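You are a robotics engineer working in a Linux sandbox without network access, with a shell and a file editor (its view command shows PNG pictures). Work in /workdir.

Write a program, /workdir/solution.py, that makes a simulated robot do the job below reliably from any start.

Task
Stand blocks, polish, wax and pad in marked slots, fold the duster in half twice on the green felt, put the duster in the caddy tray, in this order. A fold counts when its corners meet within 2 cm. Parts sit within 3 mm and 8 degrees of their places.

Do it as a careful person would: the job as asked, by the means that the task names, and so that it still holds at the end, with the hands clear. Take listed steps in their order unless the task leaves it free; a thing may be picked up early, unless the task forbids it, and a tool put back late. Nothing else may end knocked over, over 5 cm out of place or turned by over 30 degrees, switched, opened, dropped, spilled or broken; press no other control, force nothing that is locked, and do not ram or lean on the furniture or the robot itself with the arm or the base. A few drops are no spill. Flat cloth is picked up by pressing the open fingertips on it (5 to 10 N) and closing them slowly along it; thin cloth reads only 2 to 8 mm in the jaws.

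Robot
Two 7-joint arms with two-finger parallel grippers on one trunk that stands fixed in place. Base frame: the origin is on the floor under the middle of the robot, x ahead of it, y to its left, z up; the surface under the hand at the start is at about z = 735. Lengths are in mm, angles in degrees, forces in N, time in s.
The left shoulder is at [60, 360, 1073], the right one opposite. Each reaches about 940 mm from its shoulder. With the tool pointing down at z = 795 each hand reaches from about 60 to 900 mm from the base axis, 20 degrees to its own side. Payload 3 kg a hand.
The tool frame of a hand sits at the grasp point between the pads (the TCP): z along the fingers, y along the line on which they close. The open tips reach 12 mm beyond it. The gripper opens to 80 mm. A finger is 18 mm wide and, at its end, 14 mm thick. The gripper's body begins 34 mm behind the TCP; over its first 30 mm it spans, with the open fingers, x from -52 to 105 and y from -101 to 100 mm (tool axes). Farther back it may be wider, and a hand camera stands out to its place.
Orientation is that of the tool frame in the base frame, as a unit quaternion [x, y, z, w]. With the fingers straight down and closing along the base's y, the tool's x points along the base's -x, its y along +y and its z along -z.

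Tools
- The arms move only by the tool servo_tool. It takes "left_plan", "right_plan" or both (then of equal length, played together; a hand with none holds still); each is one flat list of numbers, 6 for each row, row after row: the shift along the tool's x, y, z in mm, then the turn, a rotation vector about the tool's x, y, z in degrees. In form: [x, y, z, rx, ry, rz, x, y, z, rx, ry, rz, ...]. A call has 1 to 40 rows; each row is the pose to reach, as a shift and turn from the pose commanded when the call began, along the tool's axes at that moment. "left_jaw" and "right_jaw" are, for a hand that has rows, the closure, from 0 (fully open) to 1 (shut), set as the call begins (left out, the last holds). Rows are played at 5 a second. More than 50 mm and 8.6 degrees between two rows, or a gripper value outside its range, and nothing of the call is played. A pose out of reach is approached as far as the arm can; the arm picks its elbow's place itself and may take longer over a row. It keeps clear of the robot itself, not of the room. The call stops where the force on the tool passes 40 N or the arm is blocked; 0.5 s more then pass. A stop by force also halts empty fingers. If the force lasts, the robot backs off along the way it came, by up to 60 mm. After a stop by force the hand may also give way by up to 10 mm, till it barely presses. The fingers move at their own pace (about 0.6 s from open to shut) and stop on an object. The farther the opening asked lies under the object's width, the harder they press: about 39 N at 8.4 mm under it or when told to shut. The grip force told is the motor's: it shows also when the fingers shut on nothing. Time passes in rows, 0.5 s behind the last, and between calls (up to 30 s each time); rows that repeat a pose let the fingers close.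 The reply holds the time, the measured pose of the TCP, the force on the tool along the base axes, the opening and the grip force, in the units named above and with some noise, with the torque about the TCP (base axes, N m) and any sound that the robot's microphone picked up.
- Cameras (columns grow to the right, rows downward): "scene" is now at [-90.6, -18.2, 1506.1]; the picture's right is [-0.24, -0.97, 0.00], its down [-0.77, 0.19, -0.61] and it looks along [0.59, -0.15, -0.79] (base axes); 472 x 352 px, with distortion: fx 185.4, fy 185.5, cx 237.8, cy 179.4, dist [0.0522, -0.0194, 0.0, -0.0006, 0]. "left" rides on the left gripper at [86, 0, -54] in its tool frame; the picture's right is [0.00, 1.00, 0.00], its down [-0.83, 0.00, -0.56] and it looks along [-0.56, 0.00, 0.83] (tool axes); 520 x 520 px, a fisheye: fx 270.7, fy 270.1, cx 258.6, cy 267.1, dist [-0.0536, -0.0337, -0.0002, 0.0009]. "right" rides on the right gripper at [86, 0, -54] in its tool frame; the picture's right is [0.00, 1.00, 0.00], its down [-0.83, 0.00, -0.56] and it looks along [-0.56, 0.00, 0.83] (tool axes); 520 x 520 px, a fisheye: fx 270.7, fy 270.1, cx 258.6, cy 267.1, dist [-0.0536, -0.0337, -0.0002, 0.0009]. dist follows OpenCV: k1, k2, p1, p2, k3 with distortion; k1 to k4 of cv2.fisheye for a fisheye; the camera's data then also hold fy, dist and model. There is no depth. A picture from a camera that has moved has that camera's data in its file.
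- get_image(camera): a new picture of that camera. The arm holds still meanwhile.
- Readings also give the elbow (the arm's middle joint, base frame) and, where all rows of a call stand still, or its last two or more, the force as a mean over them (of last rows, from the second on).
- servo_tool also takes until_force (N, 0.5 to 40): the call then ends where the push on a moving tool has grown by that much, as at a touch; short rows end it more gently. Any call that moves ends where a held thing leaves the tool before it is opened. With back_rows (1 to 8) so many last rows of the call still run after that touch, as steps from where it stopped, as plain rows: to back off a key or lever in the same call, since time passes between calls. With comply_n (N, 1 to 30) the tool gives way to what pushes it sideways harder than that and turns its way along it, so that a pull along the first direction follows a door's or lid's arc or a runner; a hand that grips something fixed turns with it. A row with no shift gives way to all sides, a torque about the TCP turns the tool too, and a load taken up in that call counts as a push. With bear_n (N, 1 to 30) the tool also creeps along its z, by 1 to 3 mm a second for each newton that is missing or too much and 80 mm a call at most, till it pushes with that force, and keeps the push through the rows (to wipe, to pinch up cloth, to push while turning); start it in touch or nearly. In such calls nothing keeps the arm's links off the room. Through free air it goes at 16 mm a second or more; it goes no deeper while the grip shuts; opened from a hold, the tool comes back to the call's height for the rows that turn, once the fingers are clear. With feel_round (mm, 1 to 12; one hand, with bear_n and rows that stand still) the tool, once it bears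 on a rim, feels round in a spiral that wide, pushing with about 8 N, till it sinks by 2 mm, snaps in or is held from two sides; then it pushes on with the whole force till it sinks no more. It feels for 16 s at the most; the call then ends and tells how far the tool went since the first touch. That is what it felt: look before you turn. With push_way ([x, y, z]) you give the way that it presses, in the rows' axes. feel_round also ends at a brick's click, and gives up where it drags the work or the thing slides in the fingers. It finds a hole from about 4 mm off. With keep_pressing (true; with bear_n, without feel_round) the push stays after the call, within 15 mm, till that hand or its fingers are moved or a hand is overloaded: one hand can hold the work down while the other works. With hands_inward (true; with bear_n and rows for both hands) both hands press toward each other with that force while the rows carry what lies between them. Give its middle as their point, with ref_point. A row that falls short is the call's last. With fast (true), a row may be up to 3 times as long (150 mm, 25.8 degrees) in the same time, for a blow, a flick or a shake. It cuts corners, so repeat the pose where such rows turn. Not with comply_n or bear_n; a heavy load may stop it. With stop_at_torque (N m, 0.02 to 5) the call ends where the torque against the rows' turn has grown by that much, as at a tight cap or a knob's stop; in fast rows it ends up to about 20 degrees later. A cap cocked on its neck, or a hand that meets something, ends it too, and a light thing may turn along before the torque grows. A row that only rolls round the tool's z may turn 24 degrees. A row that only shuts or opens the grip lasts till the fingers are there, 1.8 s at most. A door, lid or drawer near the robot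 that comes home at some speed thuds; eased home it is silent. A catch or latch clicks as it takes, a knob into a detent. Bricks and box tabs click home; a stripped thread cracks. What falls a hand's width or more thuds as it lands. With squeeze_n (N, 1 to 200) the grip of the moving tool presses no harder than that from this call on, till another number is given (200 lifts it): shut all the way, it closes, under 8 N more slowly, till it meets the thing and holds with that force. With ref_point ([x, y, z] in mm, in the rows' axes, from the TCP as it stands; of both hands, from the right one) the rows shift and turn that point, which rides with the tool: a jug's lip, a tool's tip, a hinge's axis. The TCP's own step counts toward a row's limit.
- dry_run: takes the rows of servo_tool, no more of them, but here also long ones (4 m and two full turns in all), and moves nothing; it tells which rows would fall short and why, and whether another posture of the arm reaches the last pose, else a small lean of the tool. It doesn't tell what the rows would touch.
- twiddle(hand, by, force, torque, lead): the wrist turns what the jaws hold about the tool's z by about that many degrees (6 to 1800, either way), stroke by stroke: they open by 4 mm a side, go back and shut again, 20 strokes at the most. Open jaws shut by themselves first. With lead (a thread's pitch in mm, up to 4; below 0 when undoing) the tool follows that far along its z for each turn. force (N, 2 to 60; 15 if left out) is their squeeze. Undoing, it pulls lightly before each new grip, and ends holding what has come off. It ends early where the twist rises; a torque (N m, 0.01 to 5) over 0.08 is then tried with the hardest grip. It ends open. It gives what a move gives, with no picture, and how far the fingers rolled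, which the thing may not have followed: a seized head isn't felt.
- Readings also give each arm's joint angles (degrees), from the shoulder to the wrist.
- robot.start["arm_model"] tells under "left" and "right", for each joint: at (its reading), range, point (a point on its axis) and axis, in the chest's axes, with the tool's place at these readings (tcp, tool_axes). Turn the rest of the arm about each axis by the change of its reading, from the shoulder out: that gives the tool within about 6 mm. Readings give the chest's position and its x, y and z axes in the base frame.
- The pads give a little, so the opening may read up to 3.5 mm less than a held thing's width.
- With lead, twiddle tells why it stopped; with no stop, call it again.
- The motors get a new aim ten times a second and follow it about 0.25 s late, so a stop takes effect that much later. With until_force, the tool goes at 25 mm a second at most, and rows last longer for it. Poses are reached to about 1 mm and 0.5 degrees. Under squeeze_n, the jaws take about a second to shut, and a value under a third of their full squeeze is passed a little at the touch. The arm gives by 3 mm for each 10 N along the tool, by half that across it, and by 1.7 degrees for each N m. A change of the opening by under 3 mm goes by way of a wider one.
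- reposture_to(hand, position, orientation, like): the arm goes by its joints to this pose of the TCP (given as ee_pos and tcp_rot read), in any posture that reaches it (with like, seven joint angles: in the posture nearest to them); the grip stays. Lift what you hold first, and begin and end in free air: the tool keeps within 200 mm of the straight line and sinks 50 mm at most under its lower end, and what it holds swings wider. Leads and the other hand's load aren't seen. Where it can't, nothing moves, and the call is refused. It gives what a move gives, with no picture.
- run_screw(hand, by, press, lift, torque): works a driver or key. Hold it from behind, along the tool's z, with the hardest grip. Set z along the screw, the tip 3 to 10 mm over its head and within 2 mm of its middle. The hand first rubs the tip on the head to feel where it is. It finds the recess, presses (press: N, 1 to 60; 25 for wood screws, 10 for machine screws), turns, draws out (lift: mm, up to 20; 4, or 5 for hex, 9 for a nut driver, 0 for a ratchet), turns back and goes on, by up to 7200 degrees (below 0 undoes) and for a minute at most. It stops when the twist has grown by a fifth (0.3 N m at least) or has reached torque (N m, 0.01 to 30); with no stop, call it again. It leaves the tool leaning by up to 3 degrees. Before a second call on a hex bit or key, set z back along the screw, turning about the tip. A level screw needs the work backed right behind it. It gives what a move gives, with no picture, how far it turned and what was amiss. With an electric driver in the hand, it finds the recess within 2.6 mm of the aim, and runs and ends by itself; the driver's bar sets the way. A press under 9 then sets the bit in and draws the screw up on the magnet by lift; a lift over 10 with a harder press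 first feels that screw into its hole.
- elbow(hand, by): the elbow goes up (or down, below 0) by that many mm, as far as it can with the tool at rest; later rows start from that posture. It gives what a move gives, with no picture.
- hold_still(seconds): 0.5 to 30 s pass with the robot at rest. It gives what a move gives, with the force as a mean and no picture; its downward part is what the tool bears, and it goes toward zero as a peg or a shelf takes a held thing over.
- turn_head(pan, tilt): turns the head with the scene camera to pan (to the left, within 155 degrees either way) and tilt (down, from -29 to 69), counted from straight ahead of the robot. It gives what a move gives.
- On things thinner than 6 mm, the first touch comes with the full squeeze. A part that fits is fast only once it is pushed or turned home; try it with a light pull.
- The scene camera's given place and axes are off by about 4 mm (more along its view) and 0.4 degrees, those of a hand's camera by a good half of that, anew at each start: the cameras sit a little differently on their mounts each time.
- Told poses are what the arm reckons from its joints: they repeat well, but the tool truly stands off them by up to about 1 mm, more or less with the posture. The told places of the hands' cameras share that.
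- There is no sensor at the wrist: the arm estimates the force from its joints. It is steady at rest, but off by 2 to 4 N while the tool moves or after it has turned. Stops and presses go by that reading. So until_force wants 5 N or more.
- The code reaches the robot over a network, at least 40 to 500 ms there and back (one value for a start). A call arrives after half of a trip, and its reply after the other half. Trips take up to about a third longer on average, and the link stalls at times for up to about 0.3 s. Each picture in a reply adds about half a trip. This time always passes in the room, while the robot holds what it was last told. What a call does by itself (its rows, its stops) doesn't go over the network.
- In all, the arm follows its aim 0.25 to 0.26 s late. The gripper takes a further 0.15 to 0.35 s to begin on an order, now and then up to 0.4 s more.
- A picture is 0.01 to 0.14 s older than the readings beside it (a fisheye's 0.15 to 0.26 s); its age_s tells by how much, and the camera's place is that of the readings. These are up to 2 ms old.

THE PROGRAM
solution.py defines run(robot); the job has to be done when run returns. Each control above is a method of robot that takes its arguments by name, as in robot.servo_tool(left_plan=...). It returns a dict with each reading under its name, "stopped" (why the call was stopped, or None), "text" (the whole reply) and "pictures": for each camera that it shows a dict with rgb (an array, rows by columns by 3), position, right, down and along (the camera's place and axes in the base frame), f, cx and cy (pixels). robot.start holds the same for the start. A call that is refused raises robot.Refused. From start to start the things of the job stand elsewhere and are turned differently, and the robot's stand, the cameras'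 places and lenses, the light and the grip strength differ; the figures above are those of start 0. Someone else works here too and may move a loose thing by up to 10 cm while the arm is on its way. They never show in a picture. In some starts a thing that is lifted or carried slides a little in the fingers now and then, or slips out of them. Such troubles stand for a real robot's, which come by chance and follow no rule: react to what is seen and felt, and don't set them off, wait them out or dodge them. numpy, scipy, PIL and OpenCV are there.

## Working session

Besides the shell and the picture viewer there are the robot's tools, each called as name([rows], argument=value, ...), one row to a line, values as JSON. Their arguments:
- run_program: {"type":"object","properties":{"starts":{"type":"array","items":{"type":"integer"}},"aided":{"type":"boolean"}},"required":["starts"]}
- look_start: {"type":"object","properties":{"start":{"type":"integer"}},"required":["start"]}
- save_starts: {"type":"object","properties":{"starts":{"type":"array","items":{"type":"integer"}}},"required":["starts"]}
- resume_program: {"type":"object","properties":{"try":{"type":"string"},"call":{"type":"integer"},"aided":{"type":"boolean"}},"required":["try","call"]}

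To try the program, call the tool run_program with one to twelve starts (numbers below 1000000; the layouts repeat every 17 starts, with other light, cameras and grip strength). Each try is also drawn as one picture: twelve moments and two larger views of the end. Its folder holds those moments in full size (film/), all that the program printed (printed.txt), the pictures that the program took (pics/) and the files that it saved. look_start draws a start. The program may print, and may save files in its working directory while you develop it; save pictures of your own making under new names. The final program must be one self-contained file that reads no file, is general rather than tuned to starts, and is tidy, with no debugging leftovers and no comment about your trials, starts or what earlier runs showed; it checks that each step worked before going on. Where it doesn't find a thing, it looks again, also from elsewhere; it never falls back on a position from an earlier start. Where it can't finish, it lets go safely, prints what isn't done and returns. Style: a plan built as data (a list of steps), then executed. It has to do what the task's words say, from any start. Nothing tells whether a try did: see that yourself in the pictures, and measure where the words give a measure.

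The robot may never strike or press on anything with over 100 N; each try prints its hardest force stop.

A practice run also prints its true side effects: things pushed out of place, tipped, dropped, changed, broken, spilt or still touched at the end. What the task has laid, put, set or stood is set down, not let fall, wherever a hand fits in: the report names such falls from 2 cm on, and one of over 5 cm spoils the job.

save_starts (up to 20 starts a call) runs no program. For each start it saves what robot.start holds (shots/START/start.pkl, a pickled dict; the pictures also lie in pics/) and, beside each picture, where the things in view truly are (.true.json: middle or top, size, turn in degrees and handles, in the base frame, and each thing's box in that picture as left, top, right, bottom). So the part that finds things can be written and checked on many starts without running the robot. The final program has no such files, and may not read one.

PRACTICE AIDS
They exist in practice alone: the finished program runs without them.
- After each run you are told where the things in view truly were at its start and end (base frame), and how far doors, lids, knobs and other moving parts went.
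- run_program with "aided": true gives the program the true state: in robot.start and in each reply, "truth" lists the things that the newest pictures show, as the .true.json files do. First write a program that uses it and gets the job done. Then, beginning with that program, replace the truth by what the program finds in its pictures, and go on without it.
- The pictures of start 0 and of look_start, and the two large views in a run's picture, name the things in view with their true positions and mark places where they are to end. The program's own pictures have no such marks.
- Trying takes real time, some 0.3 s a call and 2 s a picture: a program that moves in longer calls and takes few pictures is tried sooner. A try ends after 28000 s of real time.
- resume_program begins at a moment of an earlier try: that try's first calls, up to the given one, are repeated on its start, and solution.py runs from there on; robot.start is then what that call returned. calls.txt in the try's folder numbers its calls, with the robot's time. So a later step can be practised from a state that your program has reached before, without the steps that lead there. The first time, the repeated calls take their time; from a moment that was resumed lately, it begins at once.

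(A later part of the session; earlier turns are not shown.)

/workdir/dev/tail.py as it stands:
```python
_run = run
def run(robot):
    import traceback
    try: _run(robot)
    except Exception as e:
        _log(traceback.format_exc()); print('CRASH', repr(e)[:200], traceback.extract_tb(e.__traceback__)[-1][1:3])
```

View /tmp/m.png

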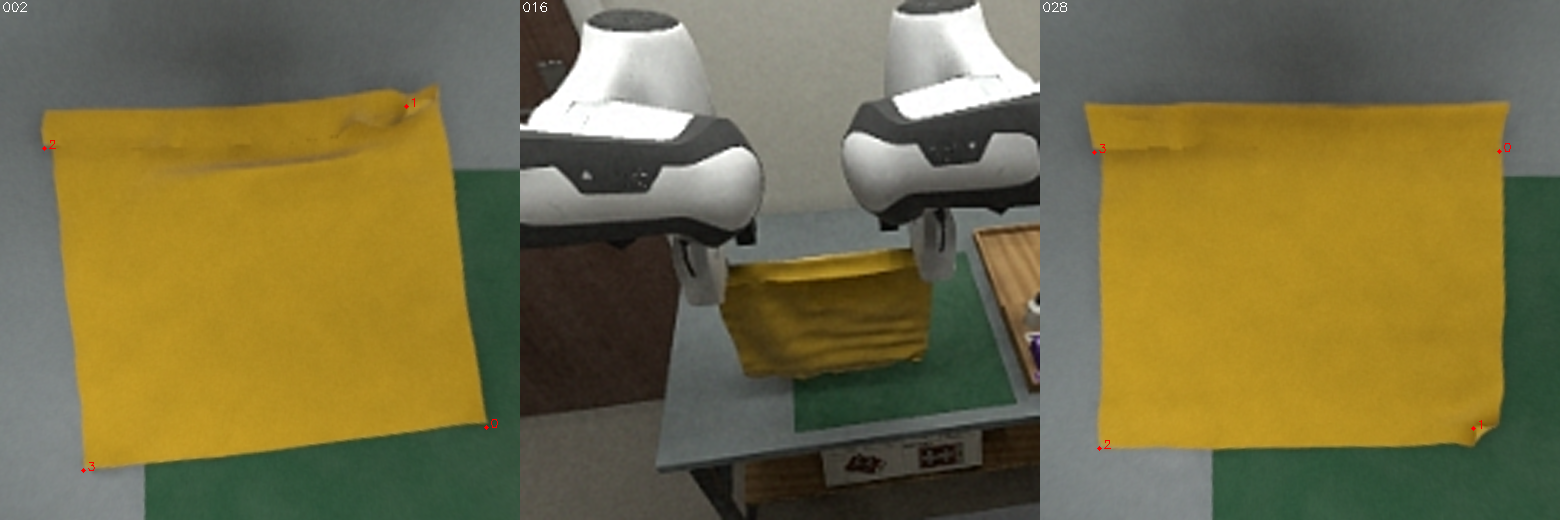

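```bash
cd /workdir; wc -l dev/src/*.py; cat dev/mk.sh
```

```text
   114 dev/src/10_base.py
   236 dev/src/20_view.py
   260 dev/src/25_parts.py
   105 dev/src/30_caddy.py
   223 dev/src/40_arms.py
   286 dev/src/50_bench.py
   322 dev/src/55_stand.py
   201 dev/src/60_outline.py
   146 dev/src/62_cloth_hands.py
   296 dev/src/65_duster.py
    44 dev/src/90_plan.py
  2233 total
#!/bin/bash
# mk.sh [extra files]: builds ../solution.py from src/ plus development extras
cd /workdir/dev; python3 - "$@" <<'PY'
import glob, sys
s = '\n\n\n'.join(open(f).read().strip('\n') for f in sorted(glob.glob('src/*.py')) + sys.argv[1:] + (['tail.py'] if sys.argv[1:] else [])) + '\n'
compile(s, 'solution.py', 'exec'); open('../solution.py', 'w').write(s); print(s.count('\n'), 'lines')
PY
date
```

```bash
cd /workdir/dev; cat src/65_duster.py
```

```text
# ---------------------------------------------------------------- folding the duster

class Folder:
    """Spreads the duster on the felt, folds it and puts it away."""
    HALF = DUSTER_SIDE / 2
    CROSSING = (-75.0, 15.0)  # where on the felt the two folds cross

    def __init__(self, arms, bench):
        self.arms, self.bench, self.hands = arms, bench, ClothHands(arms, bench)
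        self.misses = []

    def spot(self, x, y):
        return self.bench.felt((x, y, 0.0))[:2]

    def floor(self, x, y):
        """A spot of the place for spreading: between the arms and far out, since near a shoulder they press roughly."""
        return np.array([min(self.spot(112, 0)[0], 600.0) + x, y])

    def stand_by(self, hand):
        goal = tool_pose((420, 470 * SIDE[hand] - 80, TABLE_Z + 250))
        if not self.arms.is_at(hand, goal):
            self.arms.travel({hand: goal})
            self.arms.ease(hand, goal)

    def outline(self, views):
        bench = self.bench
        spots = bench.ground(bench.felt.place[:2] + grid(np.arange(-300, 400, 2), np.arange(-520, 460, 2)))
        return Outline(views, spots + 2 * UP, bench.clouds().values())

    def look(self, place):
        """The duster's outline, seen from over the place, and from further ones while it isn't seen whole."""
        views = []
        for hand, eye in (("right", place), ("left", self.spot(110, 230)), ("right", self.spot(40, -200))):
            self.stand_by(OTHER[hand])
            self.arms.ease(hand)
            views.append(self.bench.view_from(hand, Pose(at(eye, FELT_Z), np.eye(3)), (-20, 0, 335), pitch=12.0))
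            outline = self.outline(views)
            if outline.is_whole and norm(outline.points.mean(0) - eye) < 200:
                break
        if outline.share < 0.05:
            raise StepFailed("the duster is nowhere to be seen")
        return outline

    def look_past(self, holder):
        """The duster's outline as the free hand sees it."""
        return self.outline([self.bench.view_from(OTHER[holder], self.bench.felt, (-70, 25 - 70 * SIDE[holder], 330))])

    def spread(self):
        """Brings out an edge of the duster and lays it out by that till it lies flat."""
        passes, squared = 0, False
        for _ in range(24):
            outline = self.look(self.floor(0, 0))
            if squared and outline.is_flat:
                return
            tools = self.best_of(self.edge_pinches(outline)) or self.best_of(self.corner_pinches(outline))
            promising = tools and passes < (7 if outline.share > 0.7 else 3)
            passes, squared = passes + 1 if promising else 0, False
            if not promising:
                self.bring_out_edge(outline)
            elif self.take(tools):
                if self.hands.span()[1] > 205:
                    squared = self.hang_up() and self.lay_out(self.hands.tauten(), ClothHands.ARC)
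                else:
                    self.lay_by_corner(next(iter(tools)))
            self.set_down()
        raise StepFailed("the duster would not lie flat")

    def bring_out_edge(self, outline):
        """Hung up and laid down, the cloth trails a corner. Stretched by one edge of that, it lays the other one bare."""
        tools = self.best_of(self.rim_pinches(outline))
        for hand in tools:
            self.stand_by(OTHER[hand])
            if self.take(tools) and self.draw_out(hand) and any(self.take_trailing(hand) for _ in range(2)) and self.hang_up():
                self.lay_out(self.hands.span()[1] + 12.0, ClothHands.SLOPE)

    def take_trailing(self, holder):
        """The free hand takes an edge that trails from the other one. Tells whether that worked."""
        held = self.arms.pose(holder).place[:2]
        return self.take(self.best_of(self.trailing_pinches(self.look_past(holder), OTHER[holder], held)))

    def rim_pinches(self, outline):
        """Merits and tools for one hand: smooth places by the rim."""
        rim = outline.rim
        for point, inward in zip(rim[::4], across(unit(np.roll(rim, -14, 0) - np.roll(rim, 14, 0)))[::4]):
            tool = tool_pose(at(point + 19 * inward, 0.0), heading(inward))
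            merit = outline.footing(tool) / 10 - 4 * outline.roughness(tool) - point[0] / 150 - self.missed(tool.place[:2])
            yield from ((merit, {"left": tool}), (merit - 0.5, {"right": tool}))

    def trailing_pinches(self, outline, hand, held):
        """Merits and tools for the hand: well along an edge, best the far one, of the corner that trails farthest.

        What runs towards the place where the cloth is held is a fold and no edge.
        """
        for corner, side in itertools.product(outline.corners, (1, -1)):
            for point in outline.edge_from(corner, side)[12:-9][:55:3]:
                along = unit(point - corner.tip)
                place = point + 14 * side * across(along)
                tool = tool_pose(at(place, 0.0), heading(place - point))
                merit = (2 * norm(corner.tip - held) + 30 * corner.likeness + norm(point - corner.tip)
                         + 4 * min(outline.footing(tool), 0) - 12 * side * SIDE[hand] - 40 * self.missed(place))
                if norm(place - held) > 175 and along @ unit(held - corner.tip) < 0.9:
                    yield merit, {hand: tool}

    def corner_pinches(self, outline):
        """Merits and tools: the first hand at a corner, the other one along its edge, short of any flap."""
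        for corner, (hand, side) in itertools.product(outline.corners, SIDE.items()):
            edge = outline.edge_from(corner, side)
            first = self.best_of(self.end_pinches(outline, hand, corner.tip, corner.edge(side), side))
            if not first or corner.likeness < 0.45 or len(edge) < 80 or outline.share < 0.5:
                continue
            bare = np.clip(2 * norm(edge[-1] - corner.tip) - DUSTER_SIDE - 20, 155, 255)
            merit = 2 * corner.likeness - 10 * outline.roughness(first[hand]) - corner.tip[0] / 200 + bare / 100
            for point in edge[76:-3:4]:
                along = unit(point - corner.tip)
                tool = tool_pose(at(point + 31 * side * across(along), 0.0), heading(-along))
                cost = abs(norm(point - corner.tip) - bare) / 60 + 4 * outline.roughness(tool) + self.missed(tool.place[:2])
                if -162 < heading(side * along) < -18:
                    yield merit - cost, first | {OTHER[hand]: tool}

    def edge_pinches(self, outline):
        """Merits and tools for both hands: the corners of a near side."""
        for left, right in outline.near_sides():
            along = unit(right.tip - left.tip)
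            ends = [self.best_of(self.end_pinches(outline, hand, corner.tip, along * SIDE[hand], SIDE[hand]))
                    for hand, corner in zip(HANDS, (left, right))]
            if all(ends) and min(left.likeness, right.likeness) > np.interp(outline.share, (0.4, 0.55), (0.8, 0.2)):
                yield left.likeness + right.likeness - along[1], ends[0] | ends[1]

    def end_pinches(self, outline, hand, tip, along, side):
        """Merits and tools by the tip of an edge, which has the cloth on its left (side 1) or its right (side -1)."""
        inset, inward = grid(np.arange(26, 44, 4), np.arange(12, 54, 4)).reshape(-1, 2), side * across(along)
        spots = tip + inset @ [along, inward]
        outer, inner = (outline.depth(spots + finger * inward) for finger in (-27, 27))
        costs = inset[:, 0] + 4 * abs(outer - 5) + 4 * np.maximum(14 - inner, 0) + 20 * self.missed(spots)
        return [(-cost, {hand: tool_pose(at(spot, 0.0), heading(along))}) for spot, cost in zip(spots, costs) if cost < 130]

    def missed(self, places):
        """How often a pinch has missed at about these places."""
        return sum(norm(places - miss) < 9.0 for miss in self.misses)

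    def best_of(self, choices):
        """The tools of the highest merit that have room."""
        return next((tools for _, tools in sorted(choices, key=lambda choice: -choice[0])
                     if all(self.hands.has_room(hand, tool) for hand, tool in tools.items())), {})

    def take(self, tools):
        """Pinches up the cloth. Tells whether that worked; if not, the hands are lifted off."""
        if not tools or self.hands.pinch(tools):
            return bool(tools)
        self.misses += [tool.place[:2] for hand, tool in tools.items() if not self.hands.holds(hand)]
        self.hands.release(list(tools))
        return False

    def hang_up(self):
        middle, gap, axis = self.hands.span()
        return (self.hands.carry(hand_pair(middle, FELT_Z + 150, gap, axis))
                and self.hands.carry(hand_pair(self.floor(-200, 0), FELT_Z + 310, gap), 20.0))

    def lay_out(self, gap, course):
        """Lays down the cloth that hangs from both hands and drags it on, which draws out what is tucked under it.

        Tells whether the hands kept hold.
        """
        def tools_at(distance, z):
            return hand_pair(self.floor(distance - 230, 10), z, gap)

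        laid = self.hands.lay(tools_at, 270.0, course, 50.0)
        if laid:
            self.hands.release(HANDS, (30, 0))
        return laid

    def lay_by_corner(self, hand):
        """Lays the cloth down towards the robot, aslant, so that the edge under that hand's corner can be taken."""
        hands, towards = self.hands, -152.0 * SIDE[hand]
        middle, gap, axis = hands.span()
        end = (max(self.spot(-105, 0)[0], 430.0), 0.0) + SIDE[hand] * ((0.0, 20.0) + gap / 2 * way(towards + 90))
        stages = ((295, 320, 20, 20), (295, 282, 20, 15), (225, 233, 15, 10), (0, 55, 0, 12), (27, 18, 0, 5))
        if hands.carry(hand_pair(middle + 70 * at(way(axis + 90), 0.0), FELT_Z + 190, gap, axis)) and all(
                hands.carry(hand_pair(end - back * way(towards), FELT_Z + height, gap, towards + 90, lean), step)
                for back, height, lean, step in stages):
            hands.smooth_out(way(towards))

    def draw_out(self, hand):
        """Hangs up the cloth by the hand that holds it and lays it out long. Tells whether the hand kept hold."""
        arms, hands = self.arms, self.hands
        start, towards = (self.floor(-85, self.spot(0, -65)[1]), 90.0) if hand == "left" else (self.spot(-150, 150), -43.0)

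        def tools_at(distance, z):
            return {hand: tool_pose(at(start + distance * way(towards), z), towards + 180)}

        lifted = arms.pose(hand).at_height(max(arms.pose(hand).place[2], FELT_Z + 260))
        return (hands.carry({hand: lifted}, 20.0) and hands.carry(tools_at(0, FELT_Z + 410), 25.0)
                and hands.lay(tools_at, 375.0, hands.SLOPE))

    def back_off(self, hand):
        """Takes an empty hand straight away from the other one, then to its own side."""
        _, gap, axis = self.hands.span()
        if gap < 260:
            self.arms.move({hand: self.arms.pose(hand).shifted(at(way(axis), 0.0) * SIDE[hand] * (gap - 260))})
        self.stand_by(hand)

    def set_down(self):
        """Lays the cloth down if a hand holds it, and lets go."""
        for hand in self.hands.holders()[:1]:
            if self.arms.pose(hand).place[2] > FELT_Z + 32:
                self.hands.release([OTHER[hand]])
                self.back_off(OTHER[hand])
                self.draw_out(hand)
        shut = [hand for hand in HANDS if self.arms.opening(hand) < 17.0]
        if shut:
            self.hands.release(shut)
        self.back_off("left")

    def fold_once(self):
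        """Both hands lift the cloth by its middle line and lay it down doubled. The right one keeps hold."""
        hands, outline = self.hands, self.look(self.floor(0, 0))
        if not outline.is_flat:
            raise StepFailed("the duster no longer lies flat")
        left, right = map(outline.on_rim, outline.rung(self.HALF))
        middle, gap, axis = (left + right) / 2, norm(right - left) - 13.0, heading(right - left)

        def tools_at(distance, z):
            return hand_pair(self.spot(*self.CROSSING) + (300 - distance, 0), z, gap, lean=15 * ramp(distance, 120, 0))

        if not (hands.pinch(hand_pair(middle, 0.0, gap - 4.0, axis))
                and hands.carry(hand_pair(middle, FELT_Z + 165, gap, axis))
                and hands.carry(tools_at(0, FELT_Z + 185)) and hands.lay(tools_at, self.HALF, hands.ARC, 118.0)):
            raise StepFailed("the hands did not keep hold of the duster")
        hands.release(["left"], 35 * way(180))
        if not self.look_past("right").is_halved:
            raise StepFailed("the corners of the first fold do not meet")

    def fold_twice(self):
        """The right hand takes its end of the first fold in an arc to the other end, which rolls its half over."""
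        pivot = self.spot(*self.CROSSING)
        length = norm(self.arms.pose("right").place[:2] - pivot)

        def tool(angle):
            height = np.interp(angle, (0, 8, 25, 60, 110, 158, 178), (0, 30, 60, 60, 30, 22, 4))
            radius = np.sqrt(length ** 2 - height ** 2) + np.interp(angle, (0, 30, 135, 178), (0, -6, -6, 8))
            return tool_pose(at(pivot + radius * way(angle - 90), FELT_Z + 19 + height), 90 + 0.8 * angle)

        self.stand_by("left")
        if self.arms.follow({"right": [tool(angle) for angle in np.linspace(0, 178, 25)[1:]]}):
            raise StepFailed("the hand did not keep hold of the duster")
        self.hands.release(["right"], 35 * way(180))
        self.square_up()

    def square_up(self):
        """Draws the duster a little way by its second fold, which evens its layers, and checks its corners."""
        for _ in range(3):
            outline = self.look(self.spot(10, 40))
            if not outline.is_quartered(slack=12.0):
                break
            fold = self.second_fold(outline)
            if self.draw(fold, [fold @ tool_pose((0, -35, 40)), fold @ tool_pose((0, -55, 23))]):
                break
        if not self.look(self.spot(10, 0)).is_quartered():
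            raise StepFailed("the corners of the second fold do not meet")

    def second_fold(self, outline):
        middle, yaw = outline.right_edge()
        return Pose(self.bench.ground(middle), spin(yaw))

    def draw(self, fold, route, onward=(0.0, 0.0)):
        """Takes the duster by the fold, draws it low through the poses and lets go. Tells whether it came along."""
        hands = self.hands
        came = hands.scoop("right", fold) and hands.carry_along("right", [fold @ tool_pose((0, -10, 48)), *route])
        if came:
            hands.release(["right"], onward)
        self.set_down()
        return came

    def look_into_tray(self):
        self.stand_by("left")
        view = self.bench.view_from("right", self.bench.caddy, (10, 0, 260), pitch=10.0)
        self.bench.track_caddy(view)
        return self.outline([view])

    def put_away(self):
        """Draws the folded duster over the rim into the tray, and again if it is left behind still folded."""
        for _ in range(5):
            outline = self.look_into_tray()
            tray = self.bench.caddy @ Pose(Caddy.TRAY, np.eye(3))
            offsets = tray.inverse(at(outline.points, 0.0))[:, :2]
            inside = outline.share > 0.1 and (abs(offsets) < Caddy.TRAY_SIZE / 2).all()
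            outline = outline if inside else self.look(self.spot(10, 0))
            if not outline.is_quartered():
                raise StepFailed("the duster has come unfolded")
            if inside:
                return
            fold = self.second_fold(outline)
            route = [tray @ tool_pose((0, y, z)) for y, z in ((170, 59), (60, 59), (-10, 44), (-65, 21))
                     if y < tray.inverse(fold.place)[1] - 20]
            self.draw(fold, route, -20 * tray.axes[:2, 1])
        raise StepFailed("the hand did not keep hold of the duster")
```

```bash
cd /workdir/dev; cat src/60_outline.py src/62_cloth_hands.py
```

```text
# ---------------------------------------------------------------- seeing the duster

DUSTER_SIDE = 294.0


def fit_line(points):
    """A point and the direction, from the first towards the last, of the line that most of the points lie on."""
    weights = np.ones(len(points))
    for scale in (12.0, 6.0, 3.0, 2.0, 2.0):
        middle = np.average(points, 0, weights)
        along = np.linalg.svd((points - middle) * np.sqrt(weights)[:, None], full_matrices=False)[2][0]
        weights = 1 / (1 + ((points - middle) @ across(along) / scale) ** 2) ** 2
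    return middle, along * np.sign(along @ (points[-1] - points[0]))


def crossing(first, second):
    (start, along), (other, other_along) = first, second
    return start + along * ((other - start) @ across(other_along)) / (along @ across(other_along) + 1e-9)


@dataclass
class Corner:
    tip: np.ndarray
    apex: np.ndarray  # where its edges would meet
    inward: np.ndarray
    angle: float
    sharpness: float  # 1 where two straight edges meet in a point

    @property
    def likeness(self):
        """How much it looks like one of the cloth's own corners, from 0 to 1."""
        return self.sharpness * ramp(abs(self.angle - 90), 40, 6)

    def edge(self, side):
        """The way of the edge that leaves it anticlockwise (side 1) or clockwise (side -1)."""
        return way(heading(self.inward) - side * self.angle / 2)


class Outline:
    """The duster's outline on the table, from pictures taken above it."""
    CELL = 2.0

    def __init__(self, views, spots, hidden_by=()):
        self.origin = spots[0, 0, :2]
        yellow, warmth = np.full((2, *spots.shape[:2]), np.inf)
        for view in views:
            pixels = view.project(spots)
            unseen = np.where(sample(view.clear_of(hidden_by), pixels) > 0.9, 0.0, np.inf)
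            yellow = np.minimum(yellow, sample(view.colour("yellow"), pixels) + unseen)
            warmth = np.minimum(warmth, sample(view.rgb @ np.float32((1, 0, -1)), pixels) + unseen)
        seen = np.isfinite(yellow)
        self.shade = sample(views[-1].tones[..., 0], views[-1].project(spots))
        self.warmth = np.where(seen, warmth, 0.0).astype(np.float32)
        patches, _ = ndimage.label(ndimage.binary_opening(seen & (yellow > 0.5)))
        self.mask = ndimage.binary_fill_holes(patches == 1 + np.bincount(patches.ravel(), minlength=2)[1:].argmax())
        self.points = spots[self.mask][:, :2]
        self.share = len(self.points) * (self.CELL / DUSTER_SIDE) ** 2
        self.is_whole = self.share > 0.1 and (ndimage.binary_dilation(self.mask, iterations=2) & ~seen).sum() < 25

    @cached_property
    def rim(self):
        """Points round the outline, anticlockwise and 2 mm apart, where the colour is halfway to the ground's."""
        def evened(ring):
            ring = ndimage.gaussian_filter1d(ring, 1.0, axis=0, mode="wrap")
            along = np.r_[0.0, np.cumsum(norm(np.diff(ring, axis=0)))]
            return np.column_stack([np.interp(np.arange(0, along[-1], 2.0), along, values) for values in ring.T])

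        contours, _ = cv2.findContours(self.mask.astype(np.uint8), cv2.RETR_EXTERNAL, cv2.CHAIN_APPROX_NONE)
        rim = evened(self.origin + contours[0][:, 0, ::-1] * self.CELL)
        inward = across(unit(np.roll(rim, -3, 0) - np.roll(rim, 3, 0)))
        cuts = self.read(self.warmth, rim[:, None] + np.arange(-5.5, 6.0)[:, None] * inward[:, None])
        ground, cloth = cuts[:, :1], cuts[:, -1:]
        shifts = np.where(cloth[:, 0] > ground[:, 0] + 20, 6.0 - ramp(cuts, ground, cloth + 1e-3).sum(1), 0.0)
        return evened(rim + shifts[:, None] * inward)

    def read(self, plan, points):
        return sample(plan, ((np.asarray(points)[..., :2] - self.origin) / self.CELL)[..., ::-1])

    @cached_property
    def depths(self):
        inside, outside = (ndimage.distance_transform_edt(mask) for mask in (self.mask, ~self.mask))
        return ((inside - outside) * self.CELL).astype(np.float32)

    def depth(self, points):
        """How far inside the outline the points lie; below 0 outside it."""
        return self.read(self.depths, points)

    @cached_property
    def creases(self):
        """How sharply the shade changes at each spot of the cloth, from 0 to 1."""
        steepness = ndimage.gaussian_gradient_magnitude(self.shade, 0.8) / self.CELL
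        return (ramp(steepness, 0.004, 0.03) * (self.depths > 6)).astype(np.float32)

    def footing(self, tool):
        """How far inside the outline the open fingers stand, up to 10 mm."""
        return min(*self.depth(tool([(0, y, 0) for y in range(-35, 36, 5)])), 10.0)

    def roughness(self, tool):
        """How creased the cloth is under the open fingers, from 0 to 1."""
        return self.read(self.creases, tool(at(grid(np.arange(-15, 16, 5), np.arange(-35, 36, 5)), 0.0))).mean()

    def corner_at(self, index):
        edges = [fit_line(np.take(self.rim, index + side * np.arange(4, 24), 0, mode="wrap")) for side in (1, -1)]
        (_, ahead), (_, behind) = edges
        angle, point = (heading(behind) - heading(ahead)) % 360, crossing(*edges)
        blunt = norm(point - self.rim[index]) * np.sin(np.radians(angle / 2))
        tip = point if blunt < 4.0 else self.rim[index]
        return Corner(tip, point, way(heading(ahead) + angle / 2), angle, ramp(blunt, 11, 3))

    @cached_property
    def corners(self):
        def angles(reach):
            ahead, behind = (np.roll(self.rim, side * reach, 0) - self.rim for side in (-1, 1))
            return np.degrees(np.arctan2((across(ahead) * behind).sum(1), (ahead * behind).sum(1))) % 360

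        if self.share < 0.05:
            return []
        blunt = (angles(7) + angles(20)) / 2
        tips = (blunt == ndimage.minimum_filter1d(blunt, 25, mode="wrap")) & (blunt < 148)
        return [self.corner_at(index) for index in np.flatnonzero(tips | (blunt == blunt.min()))]

    def quad(self, facing):
        """The four corners that span the largest area, anticlockwise from the side that looks most towards facing."""
        def area(corners):
            tips = np.array([corner.tip for corner in corners])
            return (across(tips) * np.roll(tips, -1, 0)).sum()

        corners = max(itertools.combinations_with_replacement(self.corners, 4), key=area)
        first = max(range(4), key=lambda i: across(unit(corners[i].tip - corners[i - 3].tip)) @ way(facing))
        return corners[first:] + corners[:first]

    def on_rim(self, point):
        """The point, moved square to the outline till it lies on it."""
        nearest = norm(self.rim - point).argmin()
        middle, along = fit_line(np.take(self.rim, nearest + np.arange(-14, 15), 0, mode="wrap"))
        return middle + along * ((point - middle) @ along)

    def rim_from(self, corner, side):
        """The rim's points from the corner on, anticlockwise (side 1) or clockwise (side -1)."""
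        return np.roll(self.rim, -norm(self.rim - corner.tip).argmin(), 0)[::int(side)]

    def edge_from(self, corner, side):
        """The rim's points from the corner on, as far as it runs straight."""
        rim = self.rim_from(corner, side)[:150]
        bows = np.triu(abs((rim - corner.tip) @ across(unit(rim - corner.tip)).T)).max(0)
        return rim[:np.r_[bows > 8.0, True].argmax()][:-4]

    def is_straight(self, start, end, within=13.0):
        return abs(self.depth(np.linspace(start, end, 30))).max() < within

    def near_sides(self):
        """The left and the right corner of each side that may be a whole edge and that both arms can get at."""
        for left, right in itertools.permutations(self.corners, 2):
            side = right.tip - left.tip
            if (270 < norm(side) < 315 and -162 < heading(side) < -20
                    and min(left.edge(1) @ unit(side), -right.edge(-1) @ unit(side)) > 0.88
                    and self.depth(np.linspace(left.tip, right.tip, 30)).min() > -25):
                yield left, right

    @cached_property
    def near_edge(self):
        return self.quad(180)[:2]

    def rung(self, distance):
        """The points of the left and the right side that lie so far from the corners of the near edge."""
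        ends = []
        for corner, onward in zip(self.near_edge, (-1, 1)):
            side = self.rim_from(corner, onward)
            point = side[(norm(side - corner.apex) > distance).argmax()]
            ends.append(corner.apex + unit(point - corner.apex) * distance)
        return np.array(ends)

    @property
    def is_flat(self):
        """Whether the cloth lies open, but for a narrow hem at its far edge."""
        left, right = self.near_edge
        widths = [norm(np.subtract(*self.rung(distance))) for distance in (35, 80, 145, 190, 225)]
        return (self.share > 0.74 and max(abs(left.angle - 90), abs(right.angle - 90)) < 22
                and self.is_straight(*np.linspace(left.apex, right.apex, 11)[[1, -2]])
                and all(abs(width - DUSTER_SIDE) < 14 for width in widths))

    def is_rectangle(self, width, length, filled):
        """Whether the smallest rectangle round it has sides within these ranges and is filled by that share."""
        if self.share < 0.1:
            return False
        short, long = sorted(cv2.minAreaRect(self.rim.astype(np.float32))[1])
        return (width[0] < short < width[1] and length[0] < long < length[1]
                and self.share * DUSTER_SIDE ** 2 > filled * short * long)

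    @property
    def is_halved(self):
        return self.is_rectangle((138, 155), (285, 309), 0.92)

    def is_quartered(self, slack=0.0):
        sides = (140 - slack, 158 + slack)
        return self.is_rectangle(sides, sides, 0.955 - slack / 250)

    def right_edge(self):
        """The middle of the right edge, and its heading away from the robot."""
        first, second = (corner.tip for corner in self.quad(-90)[:2])
        return self.on_rim((first + second) / 2), heading(second - first)
# ---------------------------------------------------------------- holding cloth

def hand_pair(middle, z, gap, axis=-90.0, lean=0.0):
    """Both tools back to back on a line that runs from the left one towards axis, their jaws closing across it.

    They lean about that line, the fingers away from the robot.
    """
    line_frame = Pose(at(middle[:2], z), spin(axis) @ turn((lean, 0.0, 0.0)))
    return {hand: line_frame @ tool_pose((-SIDE[hand] * gap / 2, 0, 0), 90 - 90 * SIDE[hand]) for hand in HANDS}


class ClothHands:
    """Takes hold of cloth, moves it and lets it go. Tools are given as a pose for each hand that takes part."""
    OPENING = 44.0
    # The stages of a scoop: how far the outer fingertip is past the fold, its height, the opening and the hand's lean.
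    SCOOP = ((-5, 1, 72, 7), (5, 1, 62, 8), (9, 5.5, 48, 18), (13, 11, 36, 26), (17, 16, 24, 32), (22, 20, 14, 32),
             (26, 21, 5, 32))
    # Ways of laying cloth down, as shares of the way and of the height. The arc keeps cloth of a known length taut.
    SLOPE = ((0, 1.04), (0.2, 0.88), (1, 0))
    ARC = ((0, 1.02), (0.38, 0.92), (0.7, 0.69), (0.91, 0.38), (1, 0))

    def __init__(self, arms, bench):
        self.arms, self.bench = arms, bench

    def holds(self, hand, thickest=16.0):
        return 1.1 < self.arms.opening(hand) < thickest

    def holders(self):
        return [hand for hand in HANDS if self.holds(hand)]

    def span(self):
        """The middle between the hands, how far they are apart and the heading from the left to the right one."""
        left, right = (self.arms.pose(hand).place for hand in HANDS)
        return (left + right) / 2, norm((right - left)[:2]), heading(right - left)

    def hovering(self, tool, gap):
        """The tool's pose with the fingertips that far over the ground."""
        tips = tool(at(grid((-9, 9), (-36, 0, 36)), TIP))
        return tool.shifted((gap + (self.bench.ground(tips) - tips)[..., 2].max()) * UP)

    def has_room(self, hand, tool):
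        """Whether the hand can pinch there: clear of other things, and not near its shoulder, where it presses roughly."""
        tool = self.hovering(tool, 4.0)
        return (norm((tool.place - SHOULDER[hand])[:2]) > 455 and self.bench.fits(hand, tool, self.OPENING)
                and hand_clearance(tool, self.OPENING, self.bench.others()) > 12.0)

    def reach(self, tools, gap):
        """Brings open hands over their places, each from its own side, and down to gap. Tells if they got there."""
        arms = self.arms
        apart = np.subtract(*(tools.get(hand, arms.pose(hand)).place[:2] for hand in HANDS))
        aside = at(unit(apart), 0.0) * max(270.0 - norm(apart), 0.0) / len(tools)
        above = {hand: tool.at_height(TRAVEL_Z) for hand, tool in tools.items()}
        if not arms.travel({hand: tool.shifted(SIDE[hand] * aside) for hand, tool in above.items()}, self.OPENING):
            return False
        arms.follow({hand: line(arms.pose(hand), above[hand]) + line(above[hand], self.hovering(tool, gap + 24), 25.0)
                     + [self.hovering(tool, gap + extra) for extra in (12, 4, 0, 0)]
                     for hand, tool in tools.items()}, squeeze_n=200)
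        return all(arms.is_at(hand, self.hovering(tool, gap)) for hand, tool in tools.items())

    def shut(self, hands):
        self.arms.grip(hands, 5.0)
        self.arms.grip(hands, 0.0, 4)
        return all(map(self.holds, hands))

    def pinch(self, tools):
        """Presses the open fingertips on flat cloth and closes them bit by bit. Tells whether all hands hold it."""
        arms = self.arms
        if not self.reach(tools, 5.0):
            return False
        misread = max(-np.dot(arms.readings[f"{hand}_contact_force"], tool.axes[:, 2]) for hand, tool in tools.items())
        trying = tools
        for press, widths in ((6.0, (36, 29, 22)), (8.0, (36, 29, 22, 15)), (9.0, (36, 29, 22, 15, 8))):
            if trying is not tools:
                arms.move(trying)
                arms.grip(trying, self.OPENING)
            press += float(np.clip(misread, 0.0, 4.0))
            if arms.grip(trying, None, 5, bear_n=press) or any(arms.grip(trying, width, bear_n=press) for width in widths):
                return False
            arms.move({hand: arms.pose(hand).shifted(5.0 * UP) for hand in trying})
            self.shut(trying)
            trying = {hand: self.hovering(tools[hand], 8.0) for hand in trying if not self.holds(hand, 5.0)}
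            if not trying:
                break
        return all(map(self.holds, tools))

    def scoop(self, hand, fold):
        """Takes a fold that runs along the x of that frame, the cloth towards its y. Tells whether the jaws hold it.

        The outer finger turns the fold up while the hand leans over it, so that the inner one drags no layer.
        """
        arms = self.arms
        stages = [(fold @ tool_pose((0, inward, height)) @ Pose(np.zeros(3), turn((-lean, 0, 0)))
                   @ Pose(np.array([0, opening / 2, -TIP]), np.eye(3)), opening)
                  for inward, height, opening, lean in self.SCOOP]
        start, widest = stages[0]
        if not (all(self.bench.fits(hand, tool.shifted(5 * UP), opening) for tool, opening in stages)
                and arms.travel({hand: start.shifted(120 * UP)}, widest)):
            return False
        arms.move({hand: start.shifted(20 * UP)}, 25.0, squeeze_n=200)
        for tool, opening in stages:
            arms.move({hand: tool}, 7.0, opening)
        if not self.shut([hand]):
            arms.move({hand: arms.pose(hand).shifted(30 * UP)})
        return self.holds(hand)

    def carry(self, tools, step=15.0):
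        """Moves hands that hold the cloth. Tells whether they all got there with it."""
        for _ in range(4):
            stopped = self.arms.move(tools, step)
            if not stopped or not all(map(self.holds, tools)):
                break
        return not stopped and all(map(self.holds, tools))

    def carry_along(self, hand, route):
        return all(self.carry({hand: tool}, 14.0) for tool in route)

    def tauten(self):
        """Draws the hands apart till the cloth pulls on them, and eases off. Gives how far apart they are then."""
        middle, _, axis = self.span()
        self.arms.move(hand_pair(middle, middle[2], DUSTER_SIDE, axis), 2.5, until_force=5.0)
        gap = self.span()[1] - 5.0
        self.arms.move(hand_pair(middle, middle[2], gap, axis))
        return gap

    def lay(self, tools_at, drop, course, drag=0.0):
        """Lays cloth that hangs down by drop and drags it on. tools_at(distance, z) gives the poses that far along."""
        stages = [(share * (drop + 35), max(height * drop, 19.0)) for share, height in course]
        return all(self.carry(tools_at(distance, FELT_Z + height), 13.0)
                   for distance, height in stages + [(drop + 35 + drag, 19.0)] * (drag > 0))

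    def release(self, hands, onward=(0.0, 0.0)):
        """Opens the jaws and lifts them out with a stroke onward, which tips over what they held."""
        arms = self.arms
        arms.grip(hands, max(20.0, *map(arms.opening, hands)), 3)
        aside = {hand: arms.pose(hand).shifted(at(onward, 19.0)) for hand in hands}
        arms.follow({hand: line(arms.pose(hand), tool, 8.0) + line(tool, tool.at_height(max(tool.place[2], TRAVEL_Z)), 25.0)
                     for hand, tool in aside.items()})

    def smooth_out(self, onward):
        """Presses both hands down and opens them while they slide onward, which flattens what they pinched up."""
        arms = self.arms
        stopped = arms.grip(HANDS, None, 5, bear_n=5.0)
        for opening, distance in ((12.0, 0), (28.0, 20), (self.OPENING, 40)):
            paths = {hand: line(arms.pose(hand), arms.pose(hand).shifted(at(distance * onward, 0.0)), 5.0) for hand in HANDS}
            stopped = stopped or arms.follow(paths, opening, bear_n=5.0)
        self.release(HANDS)
```

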